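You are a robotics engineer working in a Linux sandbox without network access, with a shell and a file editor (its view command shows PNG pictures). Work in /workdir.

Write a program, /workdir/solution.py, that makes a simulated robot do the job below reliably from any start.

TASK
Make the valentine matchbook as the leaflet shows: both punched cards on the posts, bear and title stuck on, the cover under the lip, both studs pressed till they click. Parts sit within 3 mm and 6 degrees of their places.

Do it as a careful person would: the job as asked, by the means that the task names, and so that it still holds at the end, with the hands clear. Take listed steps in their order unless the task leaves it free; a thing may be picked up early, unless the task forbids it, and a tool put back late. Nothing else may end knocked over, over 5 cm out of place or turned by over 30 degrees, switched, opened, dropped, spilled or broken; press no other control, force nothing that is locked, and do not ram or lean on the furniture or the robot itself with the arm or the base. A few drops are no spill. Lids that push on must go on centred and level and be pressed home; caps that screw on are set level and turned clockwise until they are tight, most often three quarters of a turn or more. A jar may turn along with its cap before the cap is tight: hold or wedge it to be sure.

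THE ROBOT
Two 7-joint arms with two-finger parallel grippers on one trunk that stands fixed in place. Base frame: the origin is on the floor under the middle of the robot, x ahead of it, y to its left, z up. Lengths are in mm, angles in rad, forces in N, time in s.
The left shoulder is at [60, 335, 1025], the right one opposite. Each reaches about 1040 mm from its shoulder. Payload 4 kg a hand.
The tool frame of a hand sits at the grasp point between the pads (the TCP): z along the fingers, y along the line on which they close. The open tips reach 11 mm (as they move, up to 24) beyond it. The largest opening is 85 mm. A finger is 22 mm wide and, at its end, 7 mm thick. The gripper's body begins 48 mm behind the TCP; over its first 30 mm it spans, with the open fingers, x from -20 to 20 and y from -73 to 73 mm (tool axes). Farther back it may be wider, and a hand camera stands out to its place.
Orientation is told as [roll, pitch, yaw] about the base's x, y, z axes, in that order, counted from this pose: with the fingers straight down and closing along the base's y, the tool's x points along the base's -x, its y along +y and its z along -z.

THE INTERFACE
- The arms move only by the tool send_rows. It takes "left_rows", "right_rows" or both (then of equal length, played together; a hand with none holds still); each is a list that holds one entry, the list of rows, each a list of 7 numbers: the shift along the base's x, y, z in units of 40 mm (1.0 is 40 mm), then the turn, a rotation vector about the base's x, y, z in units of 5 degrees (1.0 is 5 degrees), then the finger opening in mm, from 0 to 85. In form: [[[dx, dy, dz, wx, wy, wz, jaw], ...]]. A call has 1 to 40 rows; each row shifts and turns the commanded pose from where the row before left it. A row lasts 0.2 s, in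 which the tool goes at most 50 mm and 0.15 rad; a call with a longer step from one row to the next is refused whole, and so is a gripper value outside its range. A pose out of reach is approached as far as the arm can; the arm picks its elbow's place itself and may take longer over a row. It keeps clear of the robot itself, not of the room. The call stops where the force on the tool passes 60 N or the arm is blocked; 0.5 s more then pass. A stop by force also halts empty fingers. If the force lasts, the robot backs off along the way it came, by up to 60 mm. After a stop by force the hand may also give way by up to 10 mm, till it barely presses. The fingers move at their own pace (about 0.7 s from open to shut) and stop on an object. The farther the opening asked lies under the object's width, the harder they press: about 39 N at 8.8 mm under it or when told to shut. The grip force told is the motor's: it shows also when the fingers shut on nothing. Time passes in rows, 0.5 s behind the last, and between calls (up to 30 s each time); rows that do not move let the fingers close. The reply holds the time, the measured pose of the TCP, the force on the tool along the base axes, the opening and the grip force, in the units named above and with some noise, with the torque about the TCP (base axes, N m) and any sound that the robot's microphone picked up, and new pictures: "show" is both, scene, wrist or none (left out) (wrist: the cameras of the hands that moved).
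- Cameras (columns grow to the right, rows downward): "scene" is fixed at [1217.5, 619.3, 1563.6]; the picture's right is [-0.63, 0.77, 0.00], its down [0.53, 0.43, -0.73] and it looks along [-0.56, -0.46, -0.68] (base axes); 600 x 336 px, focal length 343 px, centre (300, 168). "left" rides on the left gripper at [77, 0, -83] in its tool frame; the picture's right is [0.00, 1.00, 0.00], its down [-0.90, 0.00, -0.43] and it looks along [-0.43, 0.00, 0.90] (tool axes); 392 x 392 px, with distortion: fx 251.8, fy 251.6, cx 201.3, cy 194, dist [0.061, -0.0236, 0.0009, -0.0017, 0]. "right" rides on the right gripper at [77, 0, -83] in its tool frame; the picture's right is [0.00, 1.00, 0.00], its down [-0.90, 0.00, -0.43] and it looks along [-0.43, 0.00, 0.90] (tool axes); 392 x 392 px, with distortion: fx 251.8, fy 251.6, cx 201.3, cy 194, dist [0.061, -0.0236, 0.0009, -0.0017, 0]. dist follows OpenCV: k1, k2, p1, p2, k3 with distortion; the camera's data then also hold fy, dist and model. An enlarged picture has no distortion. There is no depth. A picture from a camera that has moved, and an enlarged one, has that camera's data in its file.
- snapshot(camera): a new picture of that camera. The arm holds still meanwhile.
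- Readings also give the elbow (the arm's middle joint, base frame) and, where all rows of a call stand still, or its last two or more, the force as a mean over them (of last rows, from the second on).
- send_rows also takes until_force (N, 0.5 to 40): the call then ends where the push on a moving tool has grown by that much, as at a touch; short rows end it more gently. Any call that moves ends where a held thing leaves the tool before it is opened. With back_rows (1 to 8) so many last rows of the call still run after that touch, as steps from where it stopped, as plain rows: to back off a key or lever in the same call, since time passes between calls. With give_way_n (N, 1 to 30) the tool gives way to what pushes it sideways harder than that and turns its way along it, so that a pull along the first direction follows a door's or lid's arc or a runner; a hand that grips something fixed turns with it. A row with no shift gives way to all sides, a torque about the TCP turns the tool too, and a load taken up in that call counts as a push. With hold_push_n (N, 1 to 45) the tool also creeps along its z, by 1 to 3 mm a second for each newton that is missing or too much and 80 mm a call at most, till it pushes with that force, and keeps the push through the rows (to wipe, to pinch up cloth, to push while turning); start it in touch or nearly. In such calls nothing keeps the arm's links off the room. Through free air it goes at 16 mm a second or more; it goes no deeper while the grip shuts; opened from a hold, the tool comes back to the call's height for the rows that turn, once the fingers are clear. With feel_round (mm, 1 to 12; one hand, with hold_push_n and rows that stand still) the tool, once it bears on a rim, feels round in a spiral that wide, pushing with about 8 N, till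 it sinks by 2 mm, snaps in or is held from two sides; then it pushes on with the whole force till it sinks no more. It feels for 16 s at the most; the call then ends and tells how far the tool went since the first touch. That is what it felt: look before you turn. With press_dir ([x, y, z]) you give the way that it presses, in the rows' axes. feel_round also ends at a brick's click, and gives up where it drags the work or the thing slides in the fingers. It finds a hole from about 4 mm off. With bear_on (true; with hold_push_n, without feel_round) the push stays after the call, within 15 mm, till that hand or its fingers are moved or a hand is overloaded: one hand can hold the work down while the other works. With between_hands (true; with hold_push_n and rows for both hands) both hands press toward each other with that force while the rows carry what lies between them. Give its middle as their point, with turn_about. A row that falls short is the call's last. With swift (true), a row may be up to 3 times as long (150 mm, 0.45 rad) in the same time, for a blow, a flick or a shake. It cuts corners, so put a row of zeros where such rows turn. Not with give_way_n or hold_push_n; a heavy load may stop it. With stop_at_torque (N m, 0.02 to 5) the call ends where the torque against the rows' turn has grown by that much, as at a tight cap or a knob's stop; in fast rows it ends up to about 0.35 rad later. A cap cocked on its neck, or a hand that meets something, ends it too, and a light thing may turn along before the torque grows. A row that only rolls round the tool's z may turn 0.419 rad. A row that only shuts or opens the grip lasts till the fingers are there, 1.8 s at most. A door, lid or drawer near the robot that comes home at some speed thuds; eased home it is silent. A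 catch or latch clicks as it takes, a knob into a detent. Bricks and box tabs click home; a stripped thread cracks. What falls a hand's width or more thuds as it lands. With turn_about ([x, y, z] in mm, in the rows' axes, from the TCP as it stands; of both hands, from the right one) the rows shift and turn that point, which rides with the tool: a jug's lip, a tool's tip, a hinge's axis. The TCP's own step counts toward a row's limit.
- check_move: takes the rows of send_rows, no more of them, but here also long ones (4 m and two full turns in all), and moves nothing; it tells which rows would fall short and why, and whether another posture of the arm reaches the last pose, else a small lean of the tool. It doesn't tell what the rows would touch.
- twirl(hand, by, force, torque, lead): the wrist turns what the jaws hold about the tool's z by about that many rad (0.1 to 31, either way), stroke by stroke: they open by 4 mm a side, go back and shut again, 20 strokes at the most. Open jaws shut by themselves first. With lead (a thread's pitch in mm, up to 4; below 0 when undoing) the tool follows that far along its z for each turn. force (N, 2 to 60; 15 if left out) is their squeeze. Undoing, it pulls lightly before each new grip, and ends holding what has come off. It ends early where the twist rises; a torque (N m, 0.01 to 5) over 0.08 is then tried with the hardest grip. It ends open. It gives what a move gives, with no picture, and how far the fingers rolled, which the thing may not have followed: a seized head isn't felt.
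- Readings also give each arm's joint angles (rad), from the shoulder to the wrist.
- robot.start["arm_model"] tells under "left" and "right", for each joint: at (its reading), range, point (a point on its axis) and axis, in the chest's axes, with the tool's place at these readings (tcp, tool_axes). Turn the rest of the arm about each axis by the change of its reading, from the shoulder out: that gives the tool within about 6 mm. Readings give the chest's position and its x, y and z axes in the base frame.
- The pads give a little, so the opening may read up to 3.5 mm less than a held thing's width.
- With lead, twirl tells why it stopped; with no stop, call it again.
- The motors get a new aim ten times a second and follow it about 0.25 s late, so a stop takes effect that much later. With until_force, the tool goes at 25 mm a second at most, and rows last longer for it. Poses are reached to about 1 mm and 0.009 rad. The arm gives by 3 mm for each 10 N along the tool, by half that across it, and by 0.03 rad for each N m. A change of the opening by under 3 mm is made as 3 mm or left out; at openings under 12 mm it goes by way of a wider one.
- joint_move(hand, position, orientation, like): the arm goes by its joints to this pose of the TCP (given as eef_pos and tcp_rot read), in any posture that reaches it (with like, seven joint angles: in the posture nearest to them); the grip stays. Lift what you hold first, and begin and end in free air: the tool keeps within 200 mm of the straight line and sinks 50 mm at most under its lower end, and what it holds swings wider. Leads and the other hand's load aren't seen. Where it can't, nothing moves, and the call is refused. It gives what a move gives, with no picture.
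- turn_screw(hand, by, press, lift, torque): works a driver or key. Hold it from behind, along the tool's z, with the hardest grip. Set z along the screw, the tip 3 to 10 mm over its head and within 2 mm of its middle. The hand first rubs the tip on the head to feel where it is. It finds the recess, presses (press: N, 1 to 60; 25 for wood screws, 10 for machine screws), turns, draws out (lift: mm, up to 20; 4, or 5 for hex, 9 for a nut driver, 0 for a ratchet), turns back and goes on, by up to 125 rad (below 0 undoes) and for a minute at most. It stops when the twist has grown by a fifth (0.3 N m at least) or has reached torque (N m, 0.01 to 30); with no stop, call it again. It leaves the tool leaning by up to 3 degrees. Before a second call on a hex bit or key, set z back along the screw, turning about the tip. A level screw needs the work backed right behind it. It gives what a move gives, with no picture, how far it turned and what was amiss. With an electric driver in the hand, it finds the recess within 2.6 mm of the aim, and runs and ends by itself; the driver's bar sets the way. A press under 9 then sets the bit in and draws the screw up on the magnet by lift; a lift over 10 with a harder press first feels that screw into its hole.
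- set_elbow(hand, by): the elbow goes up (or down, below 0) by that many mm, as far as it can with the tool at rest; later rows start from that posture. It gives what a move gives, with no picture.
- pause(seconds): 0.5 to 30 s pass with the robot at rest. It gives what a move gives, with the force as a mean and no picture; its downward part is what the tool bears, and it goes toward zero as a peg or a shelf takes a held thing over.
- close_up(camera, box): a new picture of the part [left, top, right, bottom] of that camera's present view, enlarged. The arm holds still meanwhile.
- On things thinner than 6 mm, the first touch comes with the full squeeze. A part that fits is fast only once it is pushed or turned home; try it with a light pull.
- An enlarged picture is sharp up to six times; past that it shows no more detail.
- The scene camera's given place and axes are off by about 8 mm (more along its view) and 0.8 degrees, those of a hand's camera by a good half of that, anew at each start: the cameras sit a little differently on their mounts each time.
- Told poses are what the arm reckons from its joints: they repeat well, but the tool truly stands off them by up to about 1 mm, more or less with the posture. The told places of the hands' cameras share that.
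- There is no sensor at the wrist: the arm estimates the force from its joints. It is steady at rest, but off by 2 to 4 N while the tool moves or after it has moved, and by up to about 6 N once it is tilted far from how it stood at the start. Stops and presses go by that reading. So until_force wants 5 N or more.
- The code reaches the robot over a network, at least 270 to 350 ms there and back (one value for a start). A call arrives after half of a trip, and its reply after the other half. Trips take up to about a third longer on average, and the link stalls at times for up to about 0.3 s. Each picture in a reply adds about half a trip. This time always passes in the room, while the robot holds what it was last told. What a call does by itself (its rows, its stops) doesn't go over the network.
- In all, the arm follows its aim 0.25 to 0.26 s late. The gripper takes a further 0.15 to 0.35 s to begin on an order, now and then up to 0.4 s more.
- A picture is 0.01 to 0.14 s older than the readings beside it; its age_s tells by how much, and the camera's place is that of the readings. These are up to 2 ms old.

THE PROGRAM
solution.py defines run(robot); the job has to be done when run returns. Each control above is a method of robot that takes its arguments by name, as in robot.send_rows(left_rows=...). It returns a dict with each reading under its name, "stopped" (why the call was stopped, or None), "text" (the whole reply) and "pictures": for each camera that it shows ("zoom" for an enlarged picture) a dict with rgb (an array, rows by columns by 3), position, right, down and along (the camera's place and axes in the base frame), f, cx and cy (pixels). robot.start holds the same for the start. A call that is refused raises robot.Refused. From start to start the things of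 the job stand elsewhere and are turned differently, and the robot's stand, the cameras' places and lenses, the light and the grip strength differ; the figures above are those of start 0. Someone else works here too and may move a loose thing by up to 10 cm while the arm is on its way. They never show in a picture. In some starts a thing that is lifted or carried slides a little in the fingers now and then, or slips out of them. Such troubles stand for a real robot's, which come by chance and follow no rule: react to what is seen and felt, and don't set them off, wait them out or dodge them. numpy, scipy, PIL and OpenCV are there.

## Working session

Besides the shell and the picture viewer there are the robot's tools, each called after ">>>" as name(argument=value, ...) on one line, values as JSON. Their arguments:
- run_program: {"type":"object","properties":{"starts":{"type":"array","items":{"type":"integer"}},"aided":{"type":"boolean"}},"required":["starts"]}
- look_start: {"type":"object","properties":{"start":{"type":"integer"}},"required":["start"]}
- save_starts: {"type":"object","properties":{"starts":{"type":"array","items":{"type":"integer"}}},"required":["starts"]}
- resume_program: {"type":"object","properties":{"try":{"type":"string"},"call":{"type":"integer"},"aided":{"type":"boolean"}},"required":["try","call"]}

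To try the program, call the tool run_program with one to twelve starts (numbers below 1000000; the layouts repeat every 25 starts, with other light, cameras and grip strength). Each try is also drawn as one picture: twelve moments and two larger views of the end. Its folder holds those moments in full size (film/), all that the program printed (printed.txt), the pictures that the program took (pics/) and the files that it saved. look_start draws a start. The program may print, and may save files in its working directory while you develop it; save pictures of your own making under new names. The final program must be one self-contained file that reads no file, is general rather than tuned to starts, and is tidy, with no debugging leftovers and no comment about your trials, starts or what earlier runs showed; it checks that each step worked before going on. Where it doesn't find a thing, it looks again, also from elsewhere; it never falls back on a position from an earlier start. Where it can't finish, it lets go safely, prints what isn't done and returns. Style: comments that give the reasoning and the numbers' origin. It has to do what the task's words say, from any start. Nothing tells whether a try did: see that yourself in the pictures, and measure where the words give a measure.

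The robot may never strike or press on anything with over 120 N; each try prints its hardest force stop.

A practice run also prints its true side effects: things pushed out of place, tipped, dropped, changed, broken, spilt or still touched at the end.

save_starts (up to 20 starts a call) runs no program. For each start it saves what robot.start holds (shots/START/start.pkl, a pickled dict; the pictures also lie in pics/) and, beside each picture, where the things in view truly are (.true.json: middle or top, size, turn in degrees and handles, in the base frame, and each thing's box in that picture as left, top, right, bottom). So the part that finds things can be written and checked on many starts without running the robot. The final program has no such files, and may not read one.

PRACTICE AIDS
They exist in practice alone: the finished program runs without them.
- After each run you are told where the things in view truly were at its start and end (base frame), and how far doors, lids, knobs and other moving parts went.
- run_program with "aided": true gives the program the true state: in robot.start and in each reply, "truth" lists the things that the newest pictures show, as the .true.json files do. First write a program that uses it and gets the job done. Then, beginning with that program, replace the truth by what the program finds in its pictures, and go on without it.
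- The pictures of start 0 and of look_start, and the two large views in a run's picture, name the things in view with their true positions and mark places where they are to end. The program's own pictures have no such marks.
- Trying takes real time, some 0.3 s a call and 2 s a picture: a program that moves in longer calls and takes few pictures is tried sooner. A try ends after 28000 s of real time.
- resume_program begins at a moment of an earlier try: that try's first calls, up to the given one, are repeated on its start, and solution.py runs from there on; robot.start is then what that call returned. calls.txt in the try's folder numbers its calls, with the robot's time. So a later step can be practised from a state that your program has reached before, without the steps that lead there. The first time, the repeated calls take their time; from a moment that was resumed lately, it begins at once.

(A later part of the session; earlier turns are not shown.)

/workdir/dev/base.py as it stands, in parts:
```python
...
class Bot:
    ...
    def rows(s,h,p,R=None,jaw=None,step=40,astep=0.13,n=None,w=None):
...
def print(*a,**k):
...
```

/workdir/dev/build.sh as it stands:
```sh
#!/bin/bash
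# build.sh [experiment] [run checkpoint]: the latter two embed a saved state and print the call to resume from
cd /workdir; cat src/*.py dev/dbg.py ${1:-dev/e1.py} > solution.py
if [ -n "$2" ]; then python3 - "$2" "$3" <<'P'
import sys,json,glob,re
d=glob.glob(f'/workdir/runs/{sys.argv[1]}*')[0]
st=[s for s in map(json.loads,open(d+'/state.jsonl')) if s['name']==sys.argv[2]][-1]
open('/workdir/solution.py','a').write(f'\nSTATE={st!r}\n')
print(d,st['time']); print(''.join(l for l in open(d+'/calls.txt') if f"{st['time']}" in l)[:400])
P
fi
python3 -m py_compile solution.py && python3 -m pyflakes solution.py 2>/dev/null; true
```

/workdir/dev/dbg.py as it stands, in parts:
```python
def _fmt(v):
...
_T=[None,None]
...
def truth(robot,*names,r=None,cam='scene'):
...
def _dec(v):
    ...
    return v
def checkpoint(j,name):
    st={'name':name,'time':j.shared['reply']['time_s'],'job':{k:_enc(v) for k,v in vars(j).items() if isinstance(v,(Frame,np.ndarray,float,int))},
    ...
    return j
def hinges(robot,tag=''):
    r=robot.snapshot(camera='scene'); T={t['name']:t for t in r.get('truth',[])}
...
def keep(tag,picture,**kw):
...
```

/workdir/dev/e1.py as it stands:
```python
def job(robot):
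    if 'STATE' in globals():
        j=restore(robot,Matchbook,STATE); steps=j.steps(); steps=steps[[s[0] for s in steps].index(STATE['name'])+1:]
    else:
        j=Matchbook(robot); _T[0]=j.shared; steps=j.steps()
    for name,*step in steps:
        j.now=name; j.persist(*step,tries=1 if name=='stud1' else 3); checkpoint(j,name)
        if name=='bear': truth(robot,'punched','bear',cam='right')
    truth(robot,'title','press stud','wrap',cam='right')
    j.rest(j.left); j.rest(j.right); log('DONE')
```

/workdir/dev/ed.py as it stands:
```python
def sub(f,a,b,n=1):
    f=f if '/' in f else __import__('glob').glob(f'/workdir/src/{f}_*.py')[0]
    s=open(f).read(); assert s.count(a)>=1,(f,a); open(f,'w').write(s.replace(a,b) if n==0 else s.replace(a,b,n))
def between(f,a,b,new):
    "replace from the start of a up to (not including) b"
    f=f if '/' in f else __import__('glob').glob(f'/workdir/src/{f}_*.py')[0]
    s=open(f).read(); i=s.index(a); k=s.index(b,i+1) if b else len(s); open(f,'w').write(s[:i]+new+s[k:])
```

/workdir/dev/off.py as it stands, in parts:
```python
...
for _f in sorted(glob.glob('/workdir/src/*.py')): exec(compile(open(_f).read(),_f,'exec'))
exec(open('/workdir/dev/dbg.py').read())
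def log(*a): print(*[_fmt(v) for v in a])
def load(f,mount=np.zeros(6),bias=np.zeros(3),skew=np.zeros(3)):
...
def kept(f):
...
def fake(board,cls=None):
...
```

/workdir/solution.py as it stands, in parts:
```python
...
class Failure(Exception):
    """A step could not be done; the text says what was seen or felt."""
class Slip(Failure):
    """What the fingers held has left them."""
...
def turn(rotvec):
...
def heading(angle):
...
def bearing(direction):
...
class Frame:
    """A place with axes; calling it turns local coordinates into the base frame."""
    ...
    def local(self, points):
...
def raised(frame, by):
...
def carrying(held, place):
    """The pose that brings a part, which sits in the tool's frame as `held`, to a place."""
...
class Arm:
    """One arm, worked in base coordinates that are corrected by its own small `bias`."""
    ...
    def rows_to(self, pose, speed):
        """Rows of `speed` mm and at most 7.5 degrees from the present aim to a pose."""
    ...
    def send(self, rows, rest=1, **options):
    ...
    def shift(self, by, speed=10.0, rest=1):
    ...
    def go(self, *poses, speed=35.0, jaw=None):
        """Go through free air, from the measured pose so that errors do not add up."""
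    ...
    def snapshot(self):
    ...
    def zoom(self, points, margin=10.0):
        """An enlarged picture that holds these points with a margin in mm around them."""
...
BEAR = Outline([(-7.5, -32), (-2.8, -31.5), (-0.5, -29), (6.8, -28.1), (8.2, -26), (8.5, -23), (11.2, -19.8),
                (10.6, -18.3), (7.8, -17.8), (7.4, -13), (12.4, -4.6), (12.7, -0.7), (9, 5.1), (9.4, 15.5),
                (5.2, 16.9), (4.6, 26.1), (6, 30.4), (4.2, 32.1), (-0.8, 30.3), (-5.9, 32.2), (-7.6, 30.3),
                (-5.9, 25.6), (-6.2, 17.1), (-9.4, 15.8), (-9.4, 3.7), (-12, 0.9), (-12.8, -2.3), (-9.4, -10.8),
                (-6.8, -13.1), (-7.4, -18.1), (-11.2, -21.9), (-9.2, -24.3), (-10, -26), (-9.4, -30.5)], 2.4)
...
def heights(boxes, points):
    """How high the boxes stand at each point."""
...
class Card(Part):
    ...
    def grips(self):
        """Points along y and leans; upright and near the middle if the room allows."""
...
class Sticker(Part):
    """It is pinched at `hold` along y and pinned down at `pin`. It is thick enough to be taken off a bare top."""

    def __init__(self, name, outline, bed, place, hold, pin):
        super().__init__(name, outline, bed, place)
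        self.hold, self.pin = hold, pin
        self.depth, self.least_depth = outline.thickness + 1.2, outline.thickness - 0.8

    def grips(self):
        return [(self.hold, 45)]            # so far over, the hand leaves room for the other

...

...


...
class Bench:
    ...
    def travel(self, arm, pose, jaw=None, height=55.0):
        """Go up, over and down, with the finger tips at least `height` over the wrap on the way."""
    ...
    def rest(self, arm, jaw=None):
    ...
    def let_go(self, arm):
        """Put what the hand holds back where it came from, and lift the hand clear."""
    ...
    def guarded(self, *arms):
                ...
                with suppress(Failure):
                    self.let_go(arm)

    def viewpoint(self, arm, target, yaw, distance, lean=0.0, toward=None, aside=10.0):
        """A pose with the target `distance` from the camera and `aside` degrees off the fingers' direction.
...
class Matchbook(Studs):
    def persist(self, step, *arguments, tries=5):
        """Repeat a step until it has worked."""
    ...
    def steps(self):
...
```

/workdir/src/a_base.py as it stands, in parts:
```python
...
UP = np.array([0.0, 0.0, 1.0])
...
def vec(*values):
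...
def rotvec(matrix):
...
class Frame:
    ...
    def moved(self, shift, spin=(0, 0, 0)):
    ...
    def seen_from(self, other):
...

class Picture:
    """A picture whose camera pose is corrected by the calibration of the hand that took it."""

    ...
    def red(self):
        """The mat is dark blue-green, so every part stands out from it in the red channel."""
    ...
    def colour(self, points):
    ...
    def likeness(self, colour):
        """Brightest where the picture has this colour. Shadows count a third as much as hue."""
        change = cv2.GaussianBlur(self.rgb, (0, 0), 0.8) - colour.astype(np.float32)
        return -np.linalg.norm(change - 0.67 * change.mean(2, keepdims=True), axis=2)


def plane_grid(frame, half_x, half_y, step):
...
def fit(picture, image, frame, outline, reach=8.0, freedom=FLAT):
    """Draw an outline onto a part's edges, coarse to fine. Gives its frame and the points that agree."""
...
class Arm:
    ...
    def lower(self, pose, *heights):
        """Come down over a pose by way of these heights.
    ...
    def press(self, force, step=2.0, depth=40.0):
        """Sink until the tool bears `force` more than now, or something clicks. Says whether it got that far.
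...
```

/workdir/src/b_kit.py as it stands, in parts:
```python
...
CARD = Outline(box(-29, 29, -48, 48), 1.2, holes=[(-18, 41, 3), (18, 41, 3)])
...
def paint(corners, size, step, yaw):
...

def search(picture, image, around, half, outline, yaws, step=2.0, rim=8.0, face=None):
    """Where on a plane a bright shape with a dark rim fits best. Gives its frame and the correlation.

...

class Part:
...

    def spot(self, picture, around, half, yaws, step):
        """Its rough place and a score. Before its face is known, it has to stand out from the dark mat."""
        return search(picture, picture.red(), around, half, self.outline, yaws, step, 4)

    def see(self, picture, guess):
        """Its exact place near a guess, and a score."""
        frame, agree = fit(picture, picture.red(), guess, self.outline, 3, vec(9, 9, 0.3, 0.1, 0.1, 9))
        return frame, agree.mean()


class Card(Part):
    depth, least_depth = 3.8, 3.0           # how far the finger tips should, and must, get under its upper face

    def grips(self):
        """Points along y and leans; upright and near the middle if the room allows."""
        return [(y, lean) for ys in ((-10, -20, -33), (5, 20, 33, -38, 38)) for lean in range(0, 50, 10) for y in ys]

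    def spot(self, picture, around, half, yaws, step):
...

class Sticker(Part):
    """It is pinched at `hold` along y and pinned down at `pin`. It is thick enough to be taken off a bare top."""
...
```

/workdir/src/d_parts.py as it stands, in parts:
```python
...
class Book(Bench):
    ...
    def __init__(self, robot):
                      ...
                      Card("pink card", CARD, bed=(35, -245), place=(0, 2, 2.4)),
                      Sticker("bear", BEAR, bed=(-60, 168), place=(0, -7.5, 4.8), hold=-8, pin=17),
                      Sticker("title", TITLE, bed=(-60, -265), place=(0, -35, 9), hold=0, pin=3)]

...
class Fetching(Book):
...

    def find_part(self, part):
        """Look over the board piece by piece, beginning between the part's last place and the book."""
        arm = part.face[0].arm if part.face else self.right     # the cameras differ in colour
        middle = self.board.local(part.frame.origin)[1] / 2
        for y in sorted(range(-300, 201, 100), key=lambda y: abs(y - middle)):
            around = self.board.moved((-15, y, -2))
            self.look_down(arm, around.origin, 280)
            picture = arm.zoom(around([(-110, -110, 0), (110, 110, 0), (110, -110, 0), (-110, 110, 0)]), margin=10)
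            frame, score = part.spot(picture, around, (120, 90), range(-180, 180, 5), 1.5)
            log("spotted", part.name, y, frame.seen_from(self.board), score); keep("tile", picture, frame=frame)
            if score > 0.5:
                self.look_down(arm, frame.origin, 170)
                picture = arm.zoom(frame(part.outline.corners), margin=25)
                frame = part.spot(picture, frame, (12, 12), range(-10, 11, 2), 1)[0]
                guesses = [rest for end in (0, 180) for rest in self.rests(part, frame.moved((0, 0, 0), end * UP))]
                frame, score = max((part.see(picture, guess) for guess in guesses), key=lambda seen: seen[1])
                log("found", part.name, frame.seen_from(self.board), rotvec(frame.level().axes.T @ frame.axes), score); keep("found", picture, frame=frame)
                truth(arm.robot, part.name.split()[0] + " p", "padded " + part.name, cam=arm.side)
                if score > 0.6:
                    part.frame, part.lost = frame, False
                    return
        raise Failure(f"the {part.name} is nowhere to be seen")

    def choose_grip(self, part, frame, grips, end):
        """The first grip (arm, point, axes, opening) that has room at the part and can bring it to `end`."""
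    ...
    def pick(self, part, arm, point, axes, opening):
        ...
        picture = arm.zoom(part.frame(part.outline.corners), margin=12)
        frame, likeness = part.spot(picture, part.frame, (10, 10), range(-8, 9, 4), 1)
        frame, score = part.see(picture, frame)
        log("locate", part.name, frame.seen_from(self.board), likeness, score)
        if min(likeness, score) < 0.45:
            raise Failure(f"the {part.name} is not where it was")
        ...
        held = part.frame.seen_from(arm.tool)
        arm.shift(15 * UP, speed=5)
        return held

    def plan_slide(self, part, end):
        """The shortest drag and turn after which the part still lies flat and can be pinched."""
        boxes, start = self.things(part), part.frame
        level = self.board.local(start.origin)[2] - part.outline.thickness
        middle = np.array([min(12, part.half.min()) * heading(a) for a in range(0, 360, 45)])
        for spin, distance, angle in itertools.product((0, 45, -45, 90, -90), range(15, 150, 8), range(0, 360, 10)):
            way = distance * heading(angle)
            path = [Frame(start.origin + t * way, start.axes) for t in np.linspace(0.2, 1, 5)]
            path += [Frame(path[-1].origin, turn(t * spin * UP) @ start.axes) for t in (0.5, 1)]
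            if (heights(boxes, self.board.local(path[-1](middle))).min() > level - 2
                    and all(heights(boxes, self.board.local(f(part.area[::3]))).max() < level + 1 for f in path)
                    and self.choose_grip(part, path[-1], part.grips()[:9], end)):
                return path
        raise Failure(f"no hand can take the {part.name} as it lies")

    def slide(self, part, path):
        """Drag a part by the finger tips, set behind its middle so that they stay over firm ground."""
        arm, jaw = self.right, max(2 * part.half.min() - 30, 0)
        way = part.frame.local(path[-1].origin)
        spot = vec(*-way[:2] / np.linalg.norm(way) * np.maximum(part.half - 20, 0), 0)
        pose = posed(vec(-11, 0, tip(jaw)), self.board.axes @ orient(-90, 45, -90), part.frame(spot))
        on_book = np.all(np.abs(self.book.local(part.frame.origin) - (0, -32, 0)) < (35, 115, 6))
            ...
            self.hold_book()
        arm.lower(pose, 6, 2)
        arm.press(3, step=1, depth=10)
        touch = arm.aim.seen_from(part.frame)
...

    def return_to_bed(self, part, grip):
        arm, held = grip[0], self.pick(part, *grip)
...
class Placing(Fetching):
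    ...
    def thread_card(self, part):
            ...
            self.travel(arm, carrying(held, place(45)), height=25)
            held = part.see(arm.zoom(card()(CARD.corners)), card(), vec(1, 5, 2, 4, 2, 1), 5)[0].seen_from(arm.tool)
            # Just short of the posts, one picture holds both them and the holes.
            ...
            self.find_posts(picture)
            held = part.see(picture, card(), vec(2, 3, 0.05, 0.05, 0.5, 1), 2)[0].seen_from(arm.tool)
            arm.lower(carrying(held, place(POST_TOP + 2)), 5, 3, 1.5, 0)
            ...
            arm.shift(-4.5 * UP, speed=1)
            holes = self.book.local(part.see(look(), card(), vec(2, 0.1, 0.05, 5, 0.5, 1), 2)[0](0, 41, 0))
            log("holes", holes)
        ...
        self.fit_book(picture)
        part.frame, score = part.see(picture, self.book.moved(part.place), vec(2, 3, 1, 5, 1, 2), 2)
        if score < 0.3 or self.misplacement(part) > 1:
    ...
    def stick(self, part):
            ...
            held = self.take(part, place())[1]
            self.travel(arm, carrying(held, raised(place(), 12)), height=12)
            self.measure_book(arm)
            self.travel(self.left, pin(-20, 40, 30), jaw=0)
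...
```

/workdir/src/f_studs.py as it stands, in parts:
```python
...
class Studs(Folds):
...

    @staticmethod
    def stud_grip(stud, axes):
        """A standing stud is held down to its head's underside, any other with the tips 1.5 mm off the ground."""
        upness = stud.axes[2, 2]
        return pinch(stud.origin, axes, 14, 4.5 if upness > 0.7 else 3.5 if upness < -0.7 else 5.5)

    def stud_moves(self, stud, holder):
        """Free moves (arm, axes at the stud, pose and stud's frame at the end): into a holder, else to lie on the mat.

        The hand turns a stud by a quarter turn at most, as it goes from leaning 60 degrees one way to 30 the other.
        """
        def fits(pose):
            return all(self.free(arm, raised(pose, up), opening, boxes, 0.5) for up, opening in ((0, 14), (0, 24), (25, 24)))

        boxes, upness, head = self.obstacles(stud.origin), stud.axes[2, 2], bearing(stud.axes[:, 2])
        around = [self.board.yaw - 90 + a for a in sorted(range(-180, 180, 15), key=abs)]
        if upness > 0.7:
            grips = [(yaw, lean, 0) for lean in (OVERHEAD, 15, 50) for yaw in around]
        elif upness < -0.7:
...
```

View /tmp/a.png

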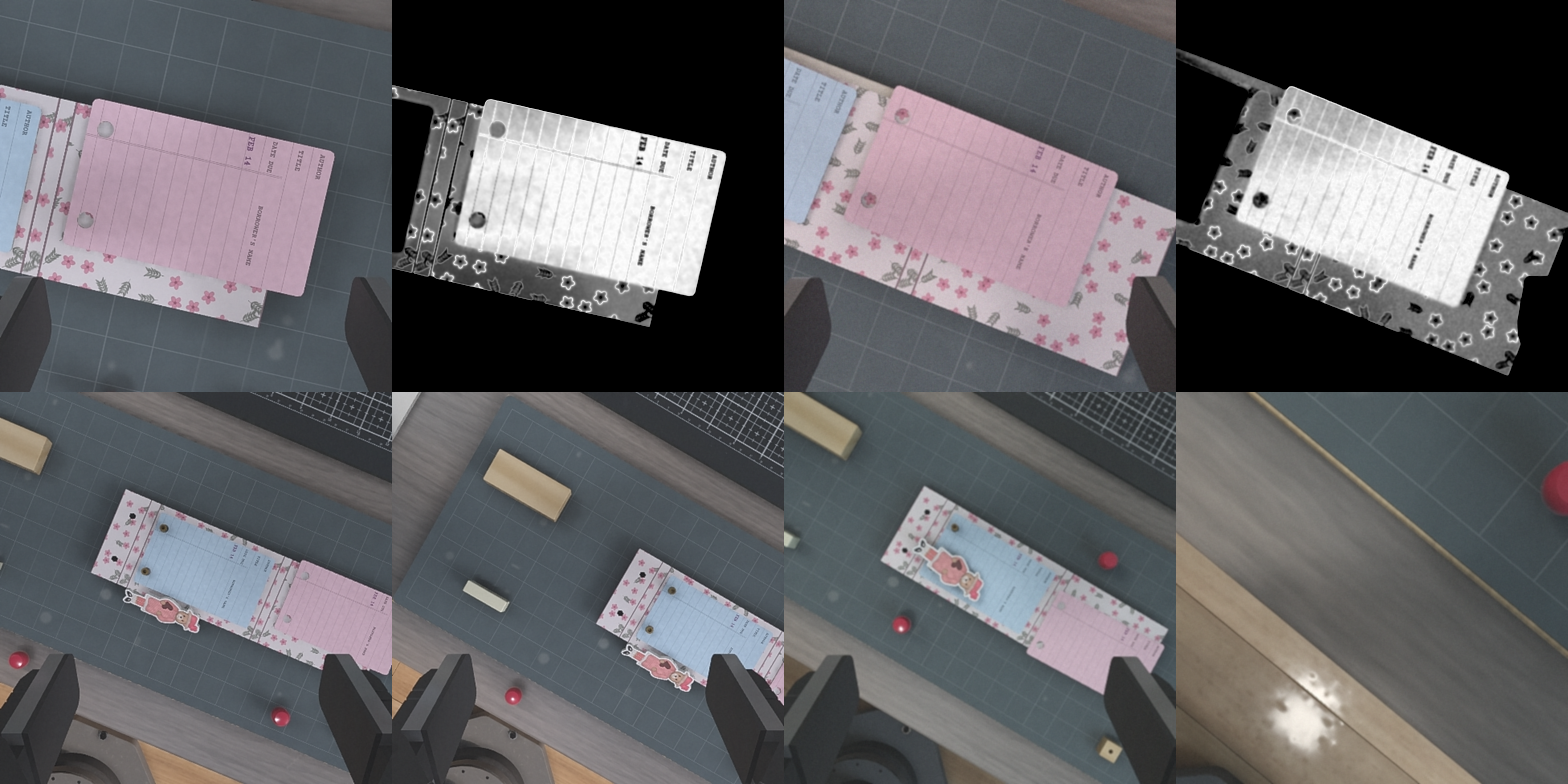

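```bash
cd /workdir; python3 - <<'E'
import sys; sys.path.insert(0,'/workdir/dev')
from ed import *
sub('a','''        """Brightest where the picture has this colour. Shadows count a third as much as hue."""
        change = cv2.GaussianBlur(self.rgb, (0, 0), 0.8) - colour.astype(np.float32)
        return -np.linalg.norm(change - 0.67 * change.mean(2, keepdims=True), axis=2)
''','''        """Brightest where the picture has this colour; all that is clearly different is equally dark."""
        change = tint(cv2.GaussianBlur(self.rgb, (0, 0), 0.8)) - tint(colour)
        return -np.minimum(np.linalg.norm(change, axis=2), 0.25).astype(np.float32)
''')
sub('a','class Picture:','''def tint(rgb):
    """Colours on a log scale on which a shadow counts a third as much as a change of hue."""
    logs = np.log(rgb + 10)
    return logs - 0.67 * logs.mean(-1, keepdims=True)


class Picture:''')
between('b','def search(','class Card(Part)','''def sweep(picture, image, around, half, outline, yaws, step, rate):
    """Try a shape at all places and yaws on a plane. Gives the frame that `rate` scores best, and that score."""
    size = np.ceil((np.linalg.norm(outline.corners, axis=1).max() + 8) / step) * step
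    flat = flatten(picture, image, around, half[0] + size, half[1] + size, step)
    best = (around, -np.inf)
    for yaw in yaws:
        score = rate(flat, paint(outline.corners, size, step, yaw).astype(np.float32), size, yaw)
        score = np.where(score <= 1, score, -1)         # a blank patch has no correlation
        i, j = np.unravel_index(score.argmax(), score.shape)
        if score[i, j] > best[1]:
            best = (around.moved(vec(i * step - half[0], j * step - half[1], 0), yaw * UP), float(score[i, j]))
    return best


def search(picture, image, around, half, outline, yaws, step=2.0, rim=8.0):
    """Where a bright shape with a dark rim fits best. Gives its frame and the correlation."""
    disc = cv2.getStructuringElement(cv2.MORPH_ELLIPSE, (int(2 * rim / step) + 1,) * 2)
    return sweep(picture, image, around, half, outline, yaws, step,
                 lambda flat, shape, *_: cv2.matchTemplate(flat, shape, cv2.TM_CCOEFF_NORMED, mask=cv2.dilate(shape, disc)))


class Part:
    """A flat part, pinched across x. Its bed is given on the board, its place on the book."""

    def __init__(self, name, outline, bed, place):
        self.name, self.outline, self.place = name, outline, vec(*place)
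        self.bed = vec(*bed, outline.thickness + 1)
        self.half = np.abs(outline.corners).max(0)[:2]
        self.width = 2 * self.half[0]
        self.area = np.pad(2.0 * np.argwhere(paint(outline.corners, 50, 2, 0)) - 50, ((0, 0), (0, 1)))
        self.frame = None                   # where it was last known to lie
        self.face = None                    # the picture in which it was first found, and its frame there
        self.lost = False

    def print_at(self, size, step, yaw):
        """Its face as first seen, turned by yaw."""
        picture, frame = self.face
        return flatten(picture, picture.rgb, frame.moved((0, 0, 0), -yaw * UP), size, size, step)

    def hunt(self, picture, around, half, yaws, step):
        """Its rough place, by its colours, and a score. If it was never seen, it has to stand out from the dark mat."""
        def rate(flat, shape, size, yaw):
            squares = cv2.matchTemplate(tint(flat), tint(self.print_at(size, step, yaw)), cv2.TM_SQDIFF, mask=shape)
            return 1 - np.sqrt(np.abs(squares) / shape.sum())

        if self.face is None:
            return search(picture, picture.red(), around, half, self.outline, yaws, step, 4)
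        return sweep(picture, picture.rgb, around, half, self.outline, yaws, step, rate)


''')
between('b','    def spot(self, picture, around, half, yaws, step):\n        if self.face is None:\n            return super().spot(picture, around, half, yaws, step)\n        colour','class Sticker','''    @staticmethod
    def image(picture, guess):
        return picture.likeness(picture.colour(plane_grid(guess.moved((0, 22, 0)), 20, 12, 2)))   # no finger hides this end

    def follow(self, picture, guess, freedom, reach=2):
        """Its exact frame, if the guess is right to within `reach`, and the share of its edge that was seen."""
        frame, agree = fit(picture, self.image(picture, guess), guess, CARD, reach, freedom)
        log("card", frame.seen_from(guess), rotvec(frame.seen_from(guess).axes), agree.mean())
        return frame, agree.mean()

    def see(self, picture, guess):
        """Its exact frame within 10 mm and 8 degrees of a guess, and a score."""
        frame, likeness = search(picture, self.image(picture, guess), guess, (10, 10), CARD, range(-8, 9, 2), 1, 4)
        frame, share = self.follow(picture, frame, vec(9, 9, 0.3, 0.5, 0.5, 9), 3)
        return frame, (likeness + share) / 2


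''')
between('b','    def spot(self, picture, around, half, yaws, step):\n        if self.face is None:\n            return super().spot(picture, around, half, yaws, step)\n        return search(picture, picture.rgb',None,'''    def see(self, picture, guess):
        """Its exact frame within 8 mm and 12 degrees of a guess, and a score: by its print, whatever lies behind it."""
        def rate(flat, shape, size, yaw):
            return cv2.matchTemplate(flat, self.print_at(size, 0.5, yaw), cv2.TM_CCOEFF_NORMED, mask=shape)

        if self.face is None:
            frame, likeness = search(picture, picture.red(), guess, (10, 10), self.outline, range(-8, 9, 4), 1, 4)
            frame, agree = fit(picture, picture.red(), frame, self.outline, 3, vec(9, 9, 0.3, 0.1, 0.1, 9))
            return frame, (likeness + agree.mean()) / 2
        frame, score = sweep(picture, picture.rgb, guess, (8, 8), self.outline, np.arange(-12, 12.1, 0.75), 0.5, rate)
        log("print", frame.seen_from(guess), score)
        return frame, score
''')
E
cat > dev/t_hunt.py <<'E'
exec(open('/workdir/dev/off.py').read())
import time,sys
_log=log; log=lambda *a:None
for d in ['044_start3','044_start7','044_start10']:
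    d='/workdir/runs/'+d; L=open(d+'/log.txt').read().split('\n')
    st=json.loads(open(d+'/state.jsonl').readline()); board=_dec(st['job']['board'])
    calls={l.split()[1]:int(l.split()[0]) for l in open(d+'/calls.txt') if l[0].isdigit()}
    j=fake(board.origin,Matchbook); j.board=j.book=board
    for p in j.parts: p.frame=board.moved(p.bed)
    P={p.name:p for p in j.parts}
    for i,l in enumerate(L):
        m=re.match(r'([\d.]+) locate (.*?) <(\[.*?\]) y(\S+)',l)
        if m and P[m.group(2)].face is None:
            side='left' if 'gripped left' in ' '.join(L[i:i+3]) else 'right'
            a={k:_dec(v) for k,v in st[side].items()}
            n=calls[m.group(1)]; f=[g for k in (n,n+1,n+2) for g in glob.glob(d+f'/pics/{k:03d}_zoom.png')][0]
            P[m.group(2)].face=(load(f,a['mount'],a['bias'],a['skew']),board.moved(eval(m.group(3)),float(m.group(4))*UP))
    seen=set(); tr={}
    for l in L:
        for n,c,y,t in re.findall(r'(blue card|pink card|bear) ?(?:sticker)?:(\[.*?\]) y(\S+) t(\d+)',l): tr[n]=(np.array(eval(c))-board.origin,t)
        m=re.match(r'([\d.]+) spotted (.*?) (-?\d+) ',l)
        if m:
            p=P[m.group(2)]; key=(p.name,m.group(3),tuple(tr[p.name][0].round()))
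            if key in seen: continue
            seen.add(key)
            pic,_=kept(d+f'/k{float(m.group(1)):06.1f}_tile.pkl'); t0=time.time()
            fr,sc=p.hunt(pic,board.moved((-15,int(m.group(3)),-2)),(120,90),range(-180,180,10),2)
            e=np.linalg.norm((fr.origin-board.origin-tr[p.name][0])[:2])
            print(p.name[:4],m.group(3),f"{'HIT ' if e<12 else 'miss'} e{e:.0f} y{fr.yaw:.0f} s{sc:.3f} truth {tr[p.name][0][:2].round()} t{tr[p.name][1]}",end=' | ' if len(seen)%2 else '\n')
    print(time.time()-t0)
E
python3 dev/t_hunt.py
```

```text
blue 100 miss e102 y-60 s0.924 truth [ 30. 160.] t0 | blue 100 miss e84 y-80 s0.944 truth [ 23. 132.] t10
blue 100 miss e84 y-80 s0.937 truth [ 23. 132.] t13 | blue 100 miss e90 y-80 s0.942 truth [ 30. 130.] t41
blue 100 miss e82 y170 s0.929 truth [ 9. 65.] t11 | blue 0 miss e80 y180 s0.963 truth [ 1. 22.] t6
pink -100 miss e223 y180 s0.970 truth [  36. -238.] t0 | pink -200 miss e76 y-10 s0.961 truth [  36. -238.] t0
pink -100 miss e147 y180 s0.960 truth [  24. -154.] t12 | pink -200 miss e101 y180 s0.939 truth [  24. -154.] t12
pink -100 miss e87 y180 s0.953 truth [ 12. -68.] t1 | pink 0 miss e106 y180 s0.980 truth [ -10. -105.] t0
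pink -200 miss e62 y180 s0.920 truth [ -10. -105.] t0 | pink 100 miss e218 y-70 s0.971 truth [ -10. -105.] t0
pink -300 miss e105 y-30 s0.916 truth [ -10. -105.] t0 | pink 200 miss e218 y-60 s0.941 truth [ -10. -105.] t0
pink -100 miss e101 y180 s0.969 truth [ -10. -105.] t0 | bear 100 miss e88 y-0 s0.985 truth [-45. 134.] t0
bear 0 miss e129 y180 s0.968 truth [-45. 134.] t0 | bear 200 miss e163 y-170 s0.983 truth [-45. 134.] t0
bear 100 miss e91 y180 s0.978 truth [-32.  93.] t14 | bear 0 miss e105 y180 s0.972 truth [-22.  65.] t12
bear 100 miss e159 y-170 s0.977 truth [-22.  65.] t12 | bear 0 miss e108 y180 s0.973 truth [-13.  28.] t10
bear 100 miss e194 y-170 s0.978 truth [-13.  28.] t10 | bear -100 miss e147 y-170 s0.970 truth [-13.  28.] t10
bear 200 miss e201 y-170 s0.980 truth [-13.  28.] t10 | bear -200 miss e233 y10 s0.956 truth [-13.  28.] t10
bear -300 miss e370 y180 s0.975 truth [-13.  28.] t10 | 0.6958341598510742
blue 100 miss e118 y-10 s0.919 truth [ 27. 149.] t13 | blue 100 miss e93 y-10 s0.918 truth [ 20. 110.] t1
blue 100 miss e80 y-10 s0.919 truth [ 8. 47.] t10 | blue 0 miss e92 y-10 s0.918 truth [ 2. 11.] t5
pink -100 miss e160 y180 s0.958 truth [  22. -159.] t10 | pink -100 miss e128 y180 s0.956 truth [  19. -127.] t0
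pink -100 miss e112 y180 s0.953 truth [ 14. -99.] t0 | pink 0 miss e122 y180 s0.980 truth [ 14. -99.] t0
pink 0 miss e130 y180 s0.957 truth [  10. -114.] t0 | pink -200 miss e88 y-130 s0.960 truth [  10. -114.] t0
pink 100 miss e178 y180 s0.981 truth [  10. -114.] t0 | pink -300 miss e100 y-30 s0.946 truth [  10. -114.] t0
pink 200 miss e232 y-60 s0.912 truth [  10. -114.] t0 | pink -100 miss e116 y180 s0.966 truth [  10. -114.] t0
bear 100 miss e63 y-170 s0.983 truth [-49. 137.] t22 | bear 0 miss e93 y10 s0.988 truth [-71.  41.] t0
bear 0 miss e74 y170 s0.986 truth [-39.  19.] t38 | bear 100 miss e157 y10 s0.985 truth [-39.  19.] t38
bear -100 miss e84 y170 s0.988 truth [-39.  19.] t38 | bear 200 miss e130 y10 s0.986 truth [-39.  19.] t38
bear -200 miss e201 y-120 s0.975 truth [-39.  19.] t38 | bear -300 miss e271 y-10 s0.980 truth [-39.  19.] t38
0.6888742446899414
blue 100 miss e161 y-180 s0.963 truth [ 28. 143.] t12 | blue 100 miss e151 y-180 s0.952 truth [ 24. 126.] t1
blue 100 miss e105 y-180 s0.969 truth [14. 74.] t11 | blue 0 miss e174 y-180 s0.964 truth [ 3. 74.] t12
blue 0 miss e120 y-180 s0.947 truth [-2. 37.] t8 | blue 0 miss e82 y-180 s0.950 truth [ -6. -13.] t4
pink -100 miss e105 y-180 s0.864 truth [  28. -202.] t12 | pink -200 miss e162 y-160 s0.858 truth [  28. -202.] t12
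pink -100 HIT  e2 y-180 s0.864 truth [  21. -170.] t1 | pink -100 miss e128 y-180 s0.853 truth [  4. -74.] t0
pink 0 miss e14 y-180 s0.877 truth [  4. -74.] t0 | pink -200 miss e231 y-160 s0.840 truth [  4. -74.] t0
pink 100 miss e155 y-10 s0.854 truth [  4. -74.] t0 | pink -300 miss e290 y-10 s0.904 truth [  4. -74.] t0
pink 200 miss e355 y-140 s0.892 truth [  4. -74.] t0 | bear 100 miss e151 y-10 s0.966 truth [-52. 147.] t22
bear 0 miss e219 y-180 s0.958 truth [-74. 125.] t180 | bear 200 miss e148 y10 s0.948 truth [-74. 125.] t180
bear -100 miss e318 y-10 s0.976 truth [-74. 125.] t180 | bear -200 miss e451 y-10 s0.961 truth [-74. 125.] t180
bear -300 miss e507 y170 s0.985 truth [-74. 125.] t180 | bear 100 miss e208 y0 s0.936 truth [-74. 125.] t180
0.7133932113647461
```

```bash
cd /workdir; ls runs/044_start7/pics | grep png | head -24 | tr '\n' ' '; grep -v send_rows runs/044_start7/calls.txt | head -30 | awk '{printf "%s:%s:%s ",$1,$2,$4}'; grep -m2 locate runs/044_start7/log.txt; cat runs/044_start7/pics/$(ls runs/044_start7/pics | grep zoom.json | head -1)
```

```text
000_left.png 000_right.png 000_scene.png 008_right.png 011_zoom.png 014_zoom.png 016_zoom.png 019_zoom.png 033_zoom.png 036_zoom.png 038_zoom.png 041_zoom.png 054_zoom.png 063_scene.png 066_right.png 067_zoom.png 068_right.png 071_zoom.png 074_zoom.png 075_right.png 077_zoom.png 086_scene.png 089_right.png 090_zoom.png 2:5.3:joint_move 4:10.9:joint_move 6:14.6:snapshot 8:17.6:close_up 10:26.2:close_up 12:30.6:close_up 14:35.4:close_up 24:59.4:close_up 26:68.0:close_up 28:72.4:close_up 30:77.0:close_up 40:103.5:close_up 47:115.6:snapshot 50:120.8:snapshot 51:121.6:close_up 52:122.2:snapshot 54:125.7:close_up 56:129.1:close_up 57:130.2:snapshot 59:134.4:close_up 66:146.2:snapshot 69:151.3:snapshot 70:152.1:close_up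 71:152.7:snapshot 73:156.2:close_up 75:159.3:close_up 76:160.0:snapshot 78:164.2:close_up 85:176.5:snapshot 88:181.3:snapshot 103.1 locate blue card <[34.82, 185.55, 1.7] y-1.97 t0.3> 0.83 1.00
133.8 locate blue card <[26.83, 147.79, 0.46] y-1.59 t13.2> 0.89 1.00
{"position": [603.2, -123.7, 1034.0], "right": [0.1757, 0.9844, -0.0053], "down": [0.8878, -0.1562, 0.433], "along": [0.4254, -0.0807, -0.9014], "f": 391.4, "cx": 156.9, "cy": 260.6, "age_s": 0.036}
```

```bash
cd /workdir; python3 - <<'E'
import sys; sys.path.insert(0,'/workdir/dev')
from ed import *
sub('dev/t_hunt.py',"""n=calls[m.group(1)]; f=[g for k in (n,n+1,n+2) for g in glob.glob(d+f'/pics/{k:03d}_zoom.png')][0]""",
"""k=sum(1 for c in open(d+'/calls.txt') if 'close_up' in c and float(c.split()[1])<=float(m.group(1))); f=sorted(glob.glob(d+'/pics/*_zoom.png'),key=lambda f:int(f.split('/')[-1].split('_')[0]))[k]""")
sub('dev/t_hunt.py',"""print(p.name[:4],m.group(3),f"{'HIT ' if e<12 else 'miss'} e{e:.0f} y{fr.yaw:.0f} s{sc:.3f} truth {tr[p.name][0][:2].round()} t{tr[p.name][1]}",end=' | ' if len(seen)%2 else '\\n')""",
"""inside=abs(tr[p.name][0][1]-int(m.group(3)))<90
            print(p.name[:4],f"{'HIT' if e<12 else 'MISS' if inside else 'none'} y{fr.yaw:.0f} {sc:.2f} t{tr[p.name][1]}",end=' | ' if len(seen)%6 else '\\n')""")
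E
python3 dev/t_hunt.py
```

```text
blue HIT y-0 0.90 t0 | blue HIT y-0 0.89 t10 | blue HIT y-0 0.89 t13 | blue HIT y-10 0.89 t41 | blue HIT y-0 0.91 t11 | blue HIT y-0 0.86 t6
pink none y-0 0.88 t0 | pink HIT y-0 0.93 t0 | pink HIT y-0 0.89 t12 | pink HIT y-0 0.91 t12 | pink HIT y-0 0.92 t1 | pink none y180 0.85 t0
pink HIT y-10 0.86 t0 | pink none y180 0.82 t0 | pink none y70 0.82 t0 | pink none y170 0.80 t0 | pink MISS y-0 0.90 t0 | bear HIT y-10 0.88 t0
bear none y-150 0.81 t0 | bear HIT y-10 0.84 t0 | bear HIT y-10 0.86 t14 | bear HIT y-10 0.84 t12 | bear HIT y-10 0.82 t12 | bear HIT y-10 0.85 t10
bear HIT y-10 0.84 t10 | bear none y-170 0.80 t10 | bear none y170 0.82 t10 | bear none y180 0.80 t10 | bear none y140 0.81 t10 | 0.9080519676208496
blue HIT y-0 0.91 t13 | blue HIT y-0 0.95 t1 | blue HIT y-0 0.93 t10 | blue HIT y-0 0.90 t5 | pink MISS y10 0.88 t10 | pink HIT y-0 0.94 t0
pink HIT y-0 0.94 t0 | pink HIT y10 0.91 t0 | pink none y10 0.90 t0 | pink HIT y-0 0.92 t0 | pink none y180 0.81 t0 | pink none y-100 0.80 t0
pink none y-130 0.75 t0 | pink HIT y-0 0.93 t0 | bear HIT y-0 0.88 t22 | bear HIT y-10 0.85 t0 | bear HIT y-0 0.84 t38 | bear HIT y-0 0.83 t38
bear none y10 0.80 t38 | bear none y50 0.81 t38 | bear none y10 0.80 t38 | bear none y-170 0.82 t38 | 0.8568174839019775
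blue HIT y0 0.90 t12 | blue HIT y0 0.91 t1 | blue HIT y0 0.93 t11 | blue HIT y0 0.91 t12 | blue HIT y0 0.92 t8 | blue MISS y0 0.92 t4
pink none y0 0.89 t12 | pink HIT y0 0.91 t12 | pink HIT y0 0.94 t1 | pink HIT y0 0.92 t0 | pink HIT y-10 0.92 t0 | pink none y160 0.85 t0
pink none y-180 0.80 t0 | pink none y-120 0.79 t0 | pink none y-140 0.85 t0 | bear HIT y0 0.92 t22 | bear none y-170 0.81 t180 | bear MISS y-170 0.83 t180
bear none y10 0.81 t180 | bear none y-170 0.81 t180 | bear none y-170 0.81 t180 | bear MISS y-170 0.83 t180 | 0.8453223705291748
```

```bash
cd /workdir; python3 - <<'E'
import sys; sys.path.insert(0,'/workdir/dev')
from ed import *
between('dev/dbg.py','def checkpoint(j,name):','def hinges','''def _pack(v):
    if isinstance(v,Frame): return ('#F',v.origin,v.axes)
    if isinstance(v,Arm): return ('#A',v.side)
    if isinstance(v,Picture): return ('#P',{k:_pack(x) for k,x in vars(v).items() if k!='rgb'})
    if isinstance(v,dict): return {k:_pack(x) for k,x in v.items()}
    if isinstance(v,(list,tuple)): return type(v)(_pack(x) for x in v)
    return v
def _unpack(v,j):
    if isinstance(v,tuple) and v and isinstance(v[0],str) and v[0][:1]=='#':
        if v[0]=='#F': return Frame(v[1],v[2])
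        if v[0]=='#A': return getattr(j,v[1])
        p=Picture.__new__(Picture); p.__dict__.update(_unpack(v[1],j)); p.rgb=p.data['rgb'].astype(np.float32); return p
    if isinstance(v,dict): return {k:_unpack(x,j) for k,x in v.items()}
    if isinstance(v,(list,tuple)): return type(v)(_unpack(x,j) for x in v)
    return v
def checkpoint(j,name):
    import pickle,zlib
    t=j.shared['reply']['time_s']
    st={'name':name,'time':t,'job':_pack({k:v for k,v in vars(j).items() if k not in('shared','left','right','parts')}),
        'parts':[_pack({k:getattr(p,k) for k in('frame','face','lost')}) for p in j.parts],
        **{a.side:_pack({k:v for k,v in vars(a).items() if k not in('robot','shared','lens','home')}) for a in(j.left,j.right)},
        'start':{k:_T[1][k] for k in('arm_model','chest position')},'lens':{a.side:{k:v for k,v in a.lens.items() if k!='rgb'} for a in(j.left,j.right)}}
    open(f's{t:06.1f}_{name}.st','wb').write(zlib.compress(pickle.dumps(st)))
    if name!='trouble': log('CHECKPOINT',name)
def state():
    import pickle,zlib,base64
    return pickle.loads(zlib.decompress(base64.b64decode(STATE)))
def restore(robot,cls,st):
    if not robot.start.get('pictures'): robot.start['pictures']={}
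    for s in('left','right'): robot.start['pictures'][s]=dict(st['lens'][s],rgb=np.zeros((392,392,3),np.uint8))
    robot.start.update(st.get('start',{})); j=cls(robot); _T[0]=j.shared
    j.__dict__.update(_unpack(st['job'],j))
    for a in(j.left,j.right): a.__dict__.update(_unpack(st[a.side],j))
    for p,d in zip(j.parts,st['parts']): p.__dict__.update(_unpack(d,j))
    return j
''')
open('dev/build.sh','w').write('''#!/bin/bash
# build.sh [experiment] [run checkpoint-or-time]: the latter two embed a saved state and print the call to resume from
cd /workdir; cat src/*.py dev/dbg.py ${1:-dev/e1.py} > solution.py
if [ -n "$2" ]; then python3 - "$2" "$3" <<'P'
import sys,glob,base64
d=glob.glob(f'/workdir/runs/{sys.argv[1]}')[0]
f=sorted(glob.glob(f'{d}/s*{sys.argv[2]}*.st'))[-1]; t=float(f.split('/s')[-1].split('_')[0])
open('/workdir/solution.py','a').write(f'\\nSTATE={base64.b64encode(open(f,"rb").read())!r}\\n')
print(f,''.join(l for l in open(d+'/calls.txt') if f" {t} " in l)[:400])
P
fi
python3 -m py_compile solution.py; true
''')
open('dev/e1.py','w').write('''def job(robot):
    if 'STATE' in globals():
        st=state(); j=restore(robot,Matchbook,st); steps=j.steps(); names=[s[0] for s in steps]
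        if st['name']=='trouble': steps=steps[names.index(j.now):]; j.look_at_book()
        else: steps=steps[names.index(st['name'])+1:]
    else:
        j=Matchbook(robot); _T[0]=j.shared; steps=j.steps()
    for name,*step in steps:
        j.now=name; j.persist(*step,tries=1 if name=='stud1' else 4); checkpoint(j,name)
        if name=='bear': truth(robot,'punched','bear',cam='right')
    truth(robot,'title','press stud','wrap',cam='right')
    j.rest(j.left); j.rest(j.right); log('DONE')
''')
sub('c','''                    self.let_go(arm)
''','''                    self.let_go(arm)
            checkpoint(self, "trouble")
''')
# search
sub('b','''    def hunt(self, picture, around, half, yaws, step):
        """Its rough place, by its colours, and a score. If it was never seen, it has to stand out from the dark mat."""''',
'''    def hunt(self, picture, around, half, yaws, step):
        """Its rough place by its colours, and a score. If it was never seen, it has to stand out from the dark mat."""''')
between('d','    def find_part(self','    def choose_grip','''    def find_part(self, part):
        """Look over the board and the table round it, then closely at the likeliest spots."""
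        arm = part.face[0].arm if part.face else self.right     # the cameras differ in colour
        yaws, spots = range(-180, 180, 10) if part.face else range(-90, 91, 5), []
        for y in (200, 60, -90, -240):
            around = self.board.moved((-10, y, -2))
            self.look_down(arm, around.origin, 280)
            picture = arm.snapshot(); keep("tile", picture)
            spots.append(part.hunt(picture, around, (130, 100), yaws, 2))
        log("spotted", part.name, *[v for f, s in spots for v in (self.board.local(f.origin)[:2].round(), s)])
        for frame, _ in sorted(spots, key=lambda spot: -spot[1])[:3]:
            self.look_down(arm, frame.origin, 170)
            picture = arm.zoom(frame(part.outline.corners), margin=25)
            frame, likeness = part.hunt(picture, frame, (16, 16), range(-12, 13, 2), 1)
            frame, score = max((part.see(picture, rest) for rest in self.rests(part, frame)), key=lambda seen: seen[1])
            log("found", part.name, frame.seen_from(self.board), rotvec(frame.level().axes.T @ frame.axes), likeness, score); keep("found", picture, frame=frame)
            truth(arm.robot, part.name.split()[0] + " p", "padded " + part.name, cam=arm.side)
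            if score > 0.6 and (likeness > 0.78 or part.face is None):
                part.frame, part.lost = frame, False
                return
        raise Failure(f"the {part.name} is nowhere to be seen")

''')
sub('d','''        frame, likeness = part.spot(picture, part.frame, (10, 10), range(-8, 9, 4), 1)
        frame, score = part.see(picture, frame)
        log("locate", part.name, frame.seen_from(self.board), likeness, score)
        if min(likeness, score) < 0.45:''','''        frame, score = part.see(picture, part.frame)
        log("locate", part.name, frame.seen_from(self.board), score)
        if score < 0.55:''')
s=open('src/d_parts.py').read()
s=s.replace('part.see(arm.zoom(card()(CARD.corners)), card(), vec(1, 5, 2, 4, 2, 1), 5)','part.follow(arm.zoom(card()(CARD.corners)), card(), vec(1, 5, 2, 4, 2, 1), 5)')
s=s.replace('part.see(picture, card(), vec(2, 3, 0.05, 0.05, 0.5, 1), 2)','part.follow(picture, card(), vec(2, 3, 0.05, 0.05, 0.5, 1))')
s=s.replace('part.see(look(), card(), vec(2, 0.1, 0.05, 5, 0.5, 1), 2)','part.follow(look(), card(), vec(2, 0.1, 0.05, 5, 0.5, 1))')
s=s.replace('part.see(picture, self.book.moved(part.place), vec(2, 3, 1, 5, 1, 2), 2)','part.follow(picture, self.book.moved(part.place), vec(2, 3, 1, 5, 1, 2))')
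open('src/d_parts.py','w').write(s)
between('d','    def plan_slide(','    def slide(','''    def plan_slide(self, part, end):
        """A drag after which the part lies flat and can be pinched: off a slope, or part way over an edge."""
        boxes, start = self.things(part), part.frame
        level = self.board.local(start.origin)[2] - part.outline.thickness
        if start.axes[2, 2] < 0.99:         # it leans by over 8 degrees
            foot = Frame(start.origin + 28 * heading(bearing(start.axes[:, 2])), start.axes)
            return [raised(start, next(self.rests(part, foot)).origin[2] - start.origin[2]).moved(start.local(foot.origin))]
        middle = np.array([min(12, part.half.min()) * heading(a) for a in range(0, 360, 45)])
        angles = sorted(range(-180, 180, 10), key=abs)
        for spin, distance, angle in itertools.product((0, 45, -45, 90, -90), range(10, 150, 15), angles):
            way = heading(self.book.yaw - 90 + angle)
            # A dragged part lags some 8 mm behind the fingers.
            path = [Frame(start.origin + step * way, start.axes) for step in np.linspace(0, distance + 8, 6)[1:]]
            path += [Frame(path[-1].origin, turn(share * spin * UP) @ start.axes) for share in (0.5, 1)]
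            if (heights(boxes, self.board.local(path[-1](middle))).min() > level - 2
                    and all(heights(boxes, self.board.local(frame(part.area[::3]))).max() < level + 1 for frame in path)
                    and self.choose_grip(part, Frame(path[-1].origin - 8 * way, path[-1].axes), part.grips()[:9], end)):
                return path
        raise Failure(f"no hand can take the {part.name} as it lies")

''')
sub('d','''Sticker("bear", BEAR, bed=(-60, 168), place=(0, -7.5, 4.8), hold=-8, pin=17),''','''Sticker("bear", BEAR, bed=(-60, 168), place=(0, -7.5, 4.8), hold=-8, pin=17,
                              route=[(-60, 118), (0, 118)]),''')
sub('d','''hold=0, pin=3)]''','''hold=0, pin=3, route=[(-12, -265)])]''')
sub('b','''    """It is pinched at `hold` along y and pinned down at `pin`. It is thick enough to be taken off a bare top."""

    def __init__(self, name, outline, bed, place, hold, pin):
        super().__init__(name, outline, bed, place)
        self.hold, self.pin = hold, pin''','''    """It is pinched at `hold` along y and pinned down at `pin`. It is thick enough to be taken off a bare top.

    Its route from the bed does not run along any edge, over which it could tumble glue side up if it fell.
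    """

    def __init__(self, name, outline, bed, place, hold, pin, route):
        super().__init__(name, outline, bed, place)
        self.hold, self.pin, self.route = hold, pin, route''')
sub('d','''            self.travel(arm, carrying(held, raised(place(), 12)), height=12)
''','''            from_bed = np.linalg.norm(self.board.local(part.frame.origin) - part.bed) < 15
            stops = [self.board.moved((x, y, 0)) for x, y in part.route] * int(from_bed) + [place()]
            level = place().origin[2] + 10
            self.carry(arm, held, [raised(frame, level - frame.origin[2]) for frame in [part.frame] + stops])
''')
sub('d','''    def return_to_bed(''','''    @staticmethod
    def carry(arm, held, stops):
        arm.go(*[carrying(held, stop) for stop in stops])

    def return_to_bed(''')
sub('d','arm.shift(15 * UP, speed=5)\n        return held','arm.shift(10 * UP, speed=5)\n        return held')
E
cat > dev/drop.py <<'E'
import random
DROPS={}; NOW=[None]
_go=Arm.go
def _g(arm,*poses,speed=35.0,jaw=None):
    name=NOW[0]
    if arm.source is not None and DROPS.get(name) and speed==35:
        f=DROPS[name].pop(0); arm.aim=arm.tool; rows=[r for p in poses for r in arm.rows_to(p,20)]
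        d=np.cumsum([np.hypot(r[0],r[1]) for r in rows]); n=int(np.searchsorted(d,d[-1]*f))+1
        arm.jaw=min(85,arm.jaw+25); rows=rows[:n]; rows[-1][6]=arm.jaw
        try: arm.send(rows,rest=3)
        except Slip: pass
        arm.source=None; arm.aim=arm.tool
        raise Slip(f'forced drop {name} {f:.2f}')
    _go(arm,*poses,speed=speed,jaw=jaw)
Arm.go=_g
E
cat dev/drop.py > dev/e3.py; cat >> dev/e3.py <<'E'
def job(robot):
    j=Matchbook(robot); _T[0]=j.shared
    rnd=random.Random(int(abs(robot.start['right_eef_pos'][0])*100))
    for name,*step in j.steps():
        if name=='stud1': break
        j.now=NOW[0]=name
        DROPS.update({name:{'blue':[rnd.uniform(.4,1)],'pink':[rnd.uniform(.5,.8),rnd.uniform(.5,1)],'bear':[rnd.uniform(.05,.6),rnd.uniform(.3,.8),rnd.uniform(.5,1)]}.get(name)})
        j.persist(*step,tries=len(DROPS[name] or [])+2)
        checkpoint(j,name)
    truth(robot,'punched','bear',cam='right')
    j.rest(j.left); j.rest(j.right); log('DONE')
E
dev/build.sh dev/e3.py; python3 - <<'E'
exec(open('/workdir/dev/off.py').read())
j=fake((640,-30,768.7),Matchbook)
for p in j.parts: p.frame=j.board.moved(p.bed)
blue,pink,bear,title=j.parts
for p,xy in ((pink,(12,-100)),(pink,(0,-20)),(bear,(-39,19)),(pink,(-70,0))):
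    for r in j.rests(p,j.board.moved((*xy,0))):
        p0=p.frame; p.frame=r
        try: print(_fmt(r.seen_from(j.board)),'slide',_fmt(j.plan_slide(p,j.book.moved(p.place))[-1].seen_from(j.board)))
        except Failure as e: print(e)
        p.frame=p0
E
```

```text
<[12.0, -100.0, 1.2] y0.00 t0.0> slide <[12.0, -133.0, 1.2] y0.00 t0.0>
<[0.0, -20.0, 1.2] y0.00 t0.0> slide <[0.0, -128.0, 1.2] y0.00 t0.0>
<[-39.0, 19.0, -0.35] y0.00 t34.5> slide <[-67.0, 19.0, -8.6] y0.00 t34.5>
<[-39.0, 19.0, -0.35] y0.00 t34.5> slide <[-67.0, 19.0, -8.6] y0.00 t34.5>
<[-70.0, 0.0, -9.8] y0.00 t0.0> slide <[-87.73, -3.13, -9.8] y-90.00 t0.0>
```

```bash
cd /workdir; python3 - <<'E'
import sys; sys.path.insert(0,'/workdir/dev')
from ed import *
sub('d','''        arm.lower(pose, 6, 2)
        arm.press(3, step=1, depth=10)''','''        arm.lower(pose, 10, 5)
        arm.press(3, step=1, depth=12)''')
E
dev/build.sh dev/e3.py
```

```text
(no output)
```

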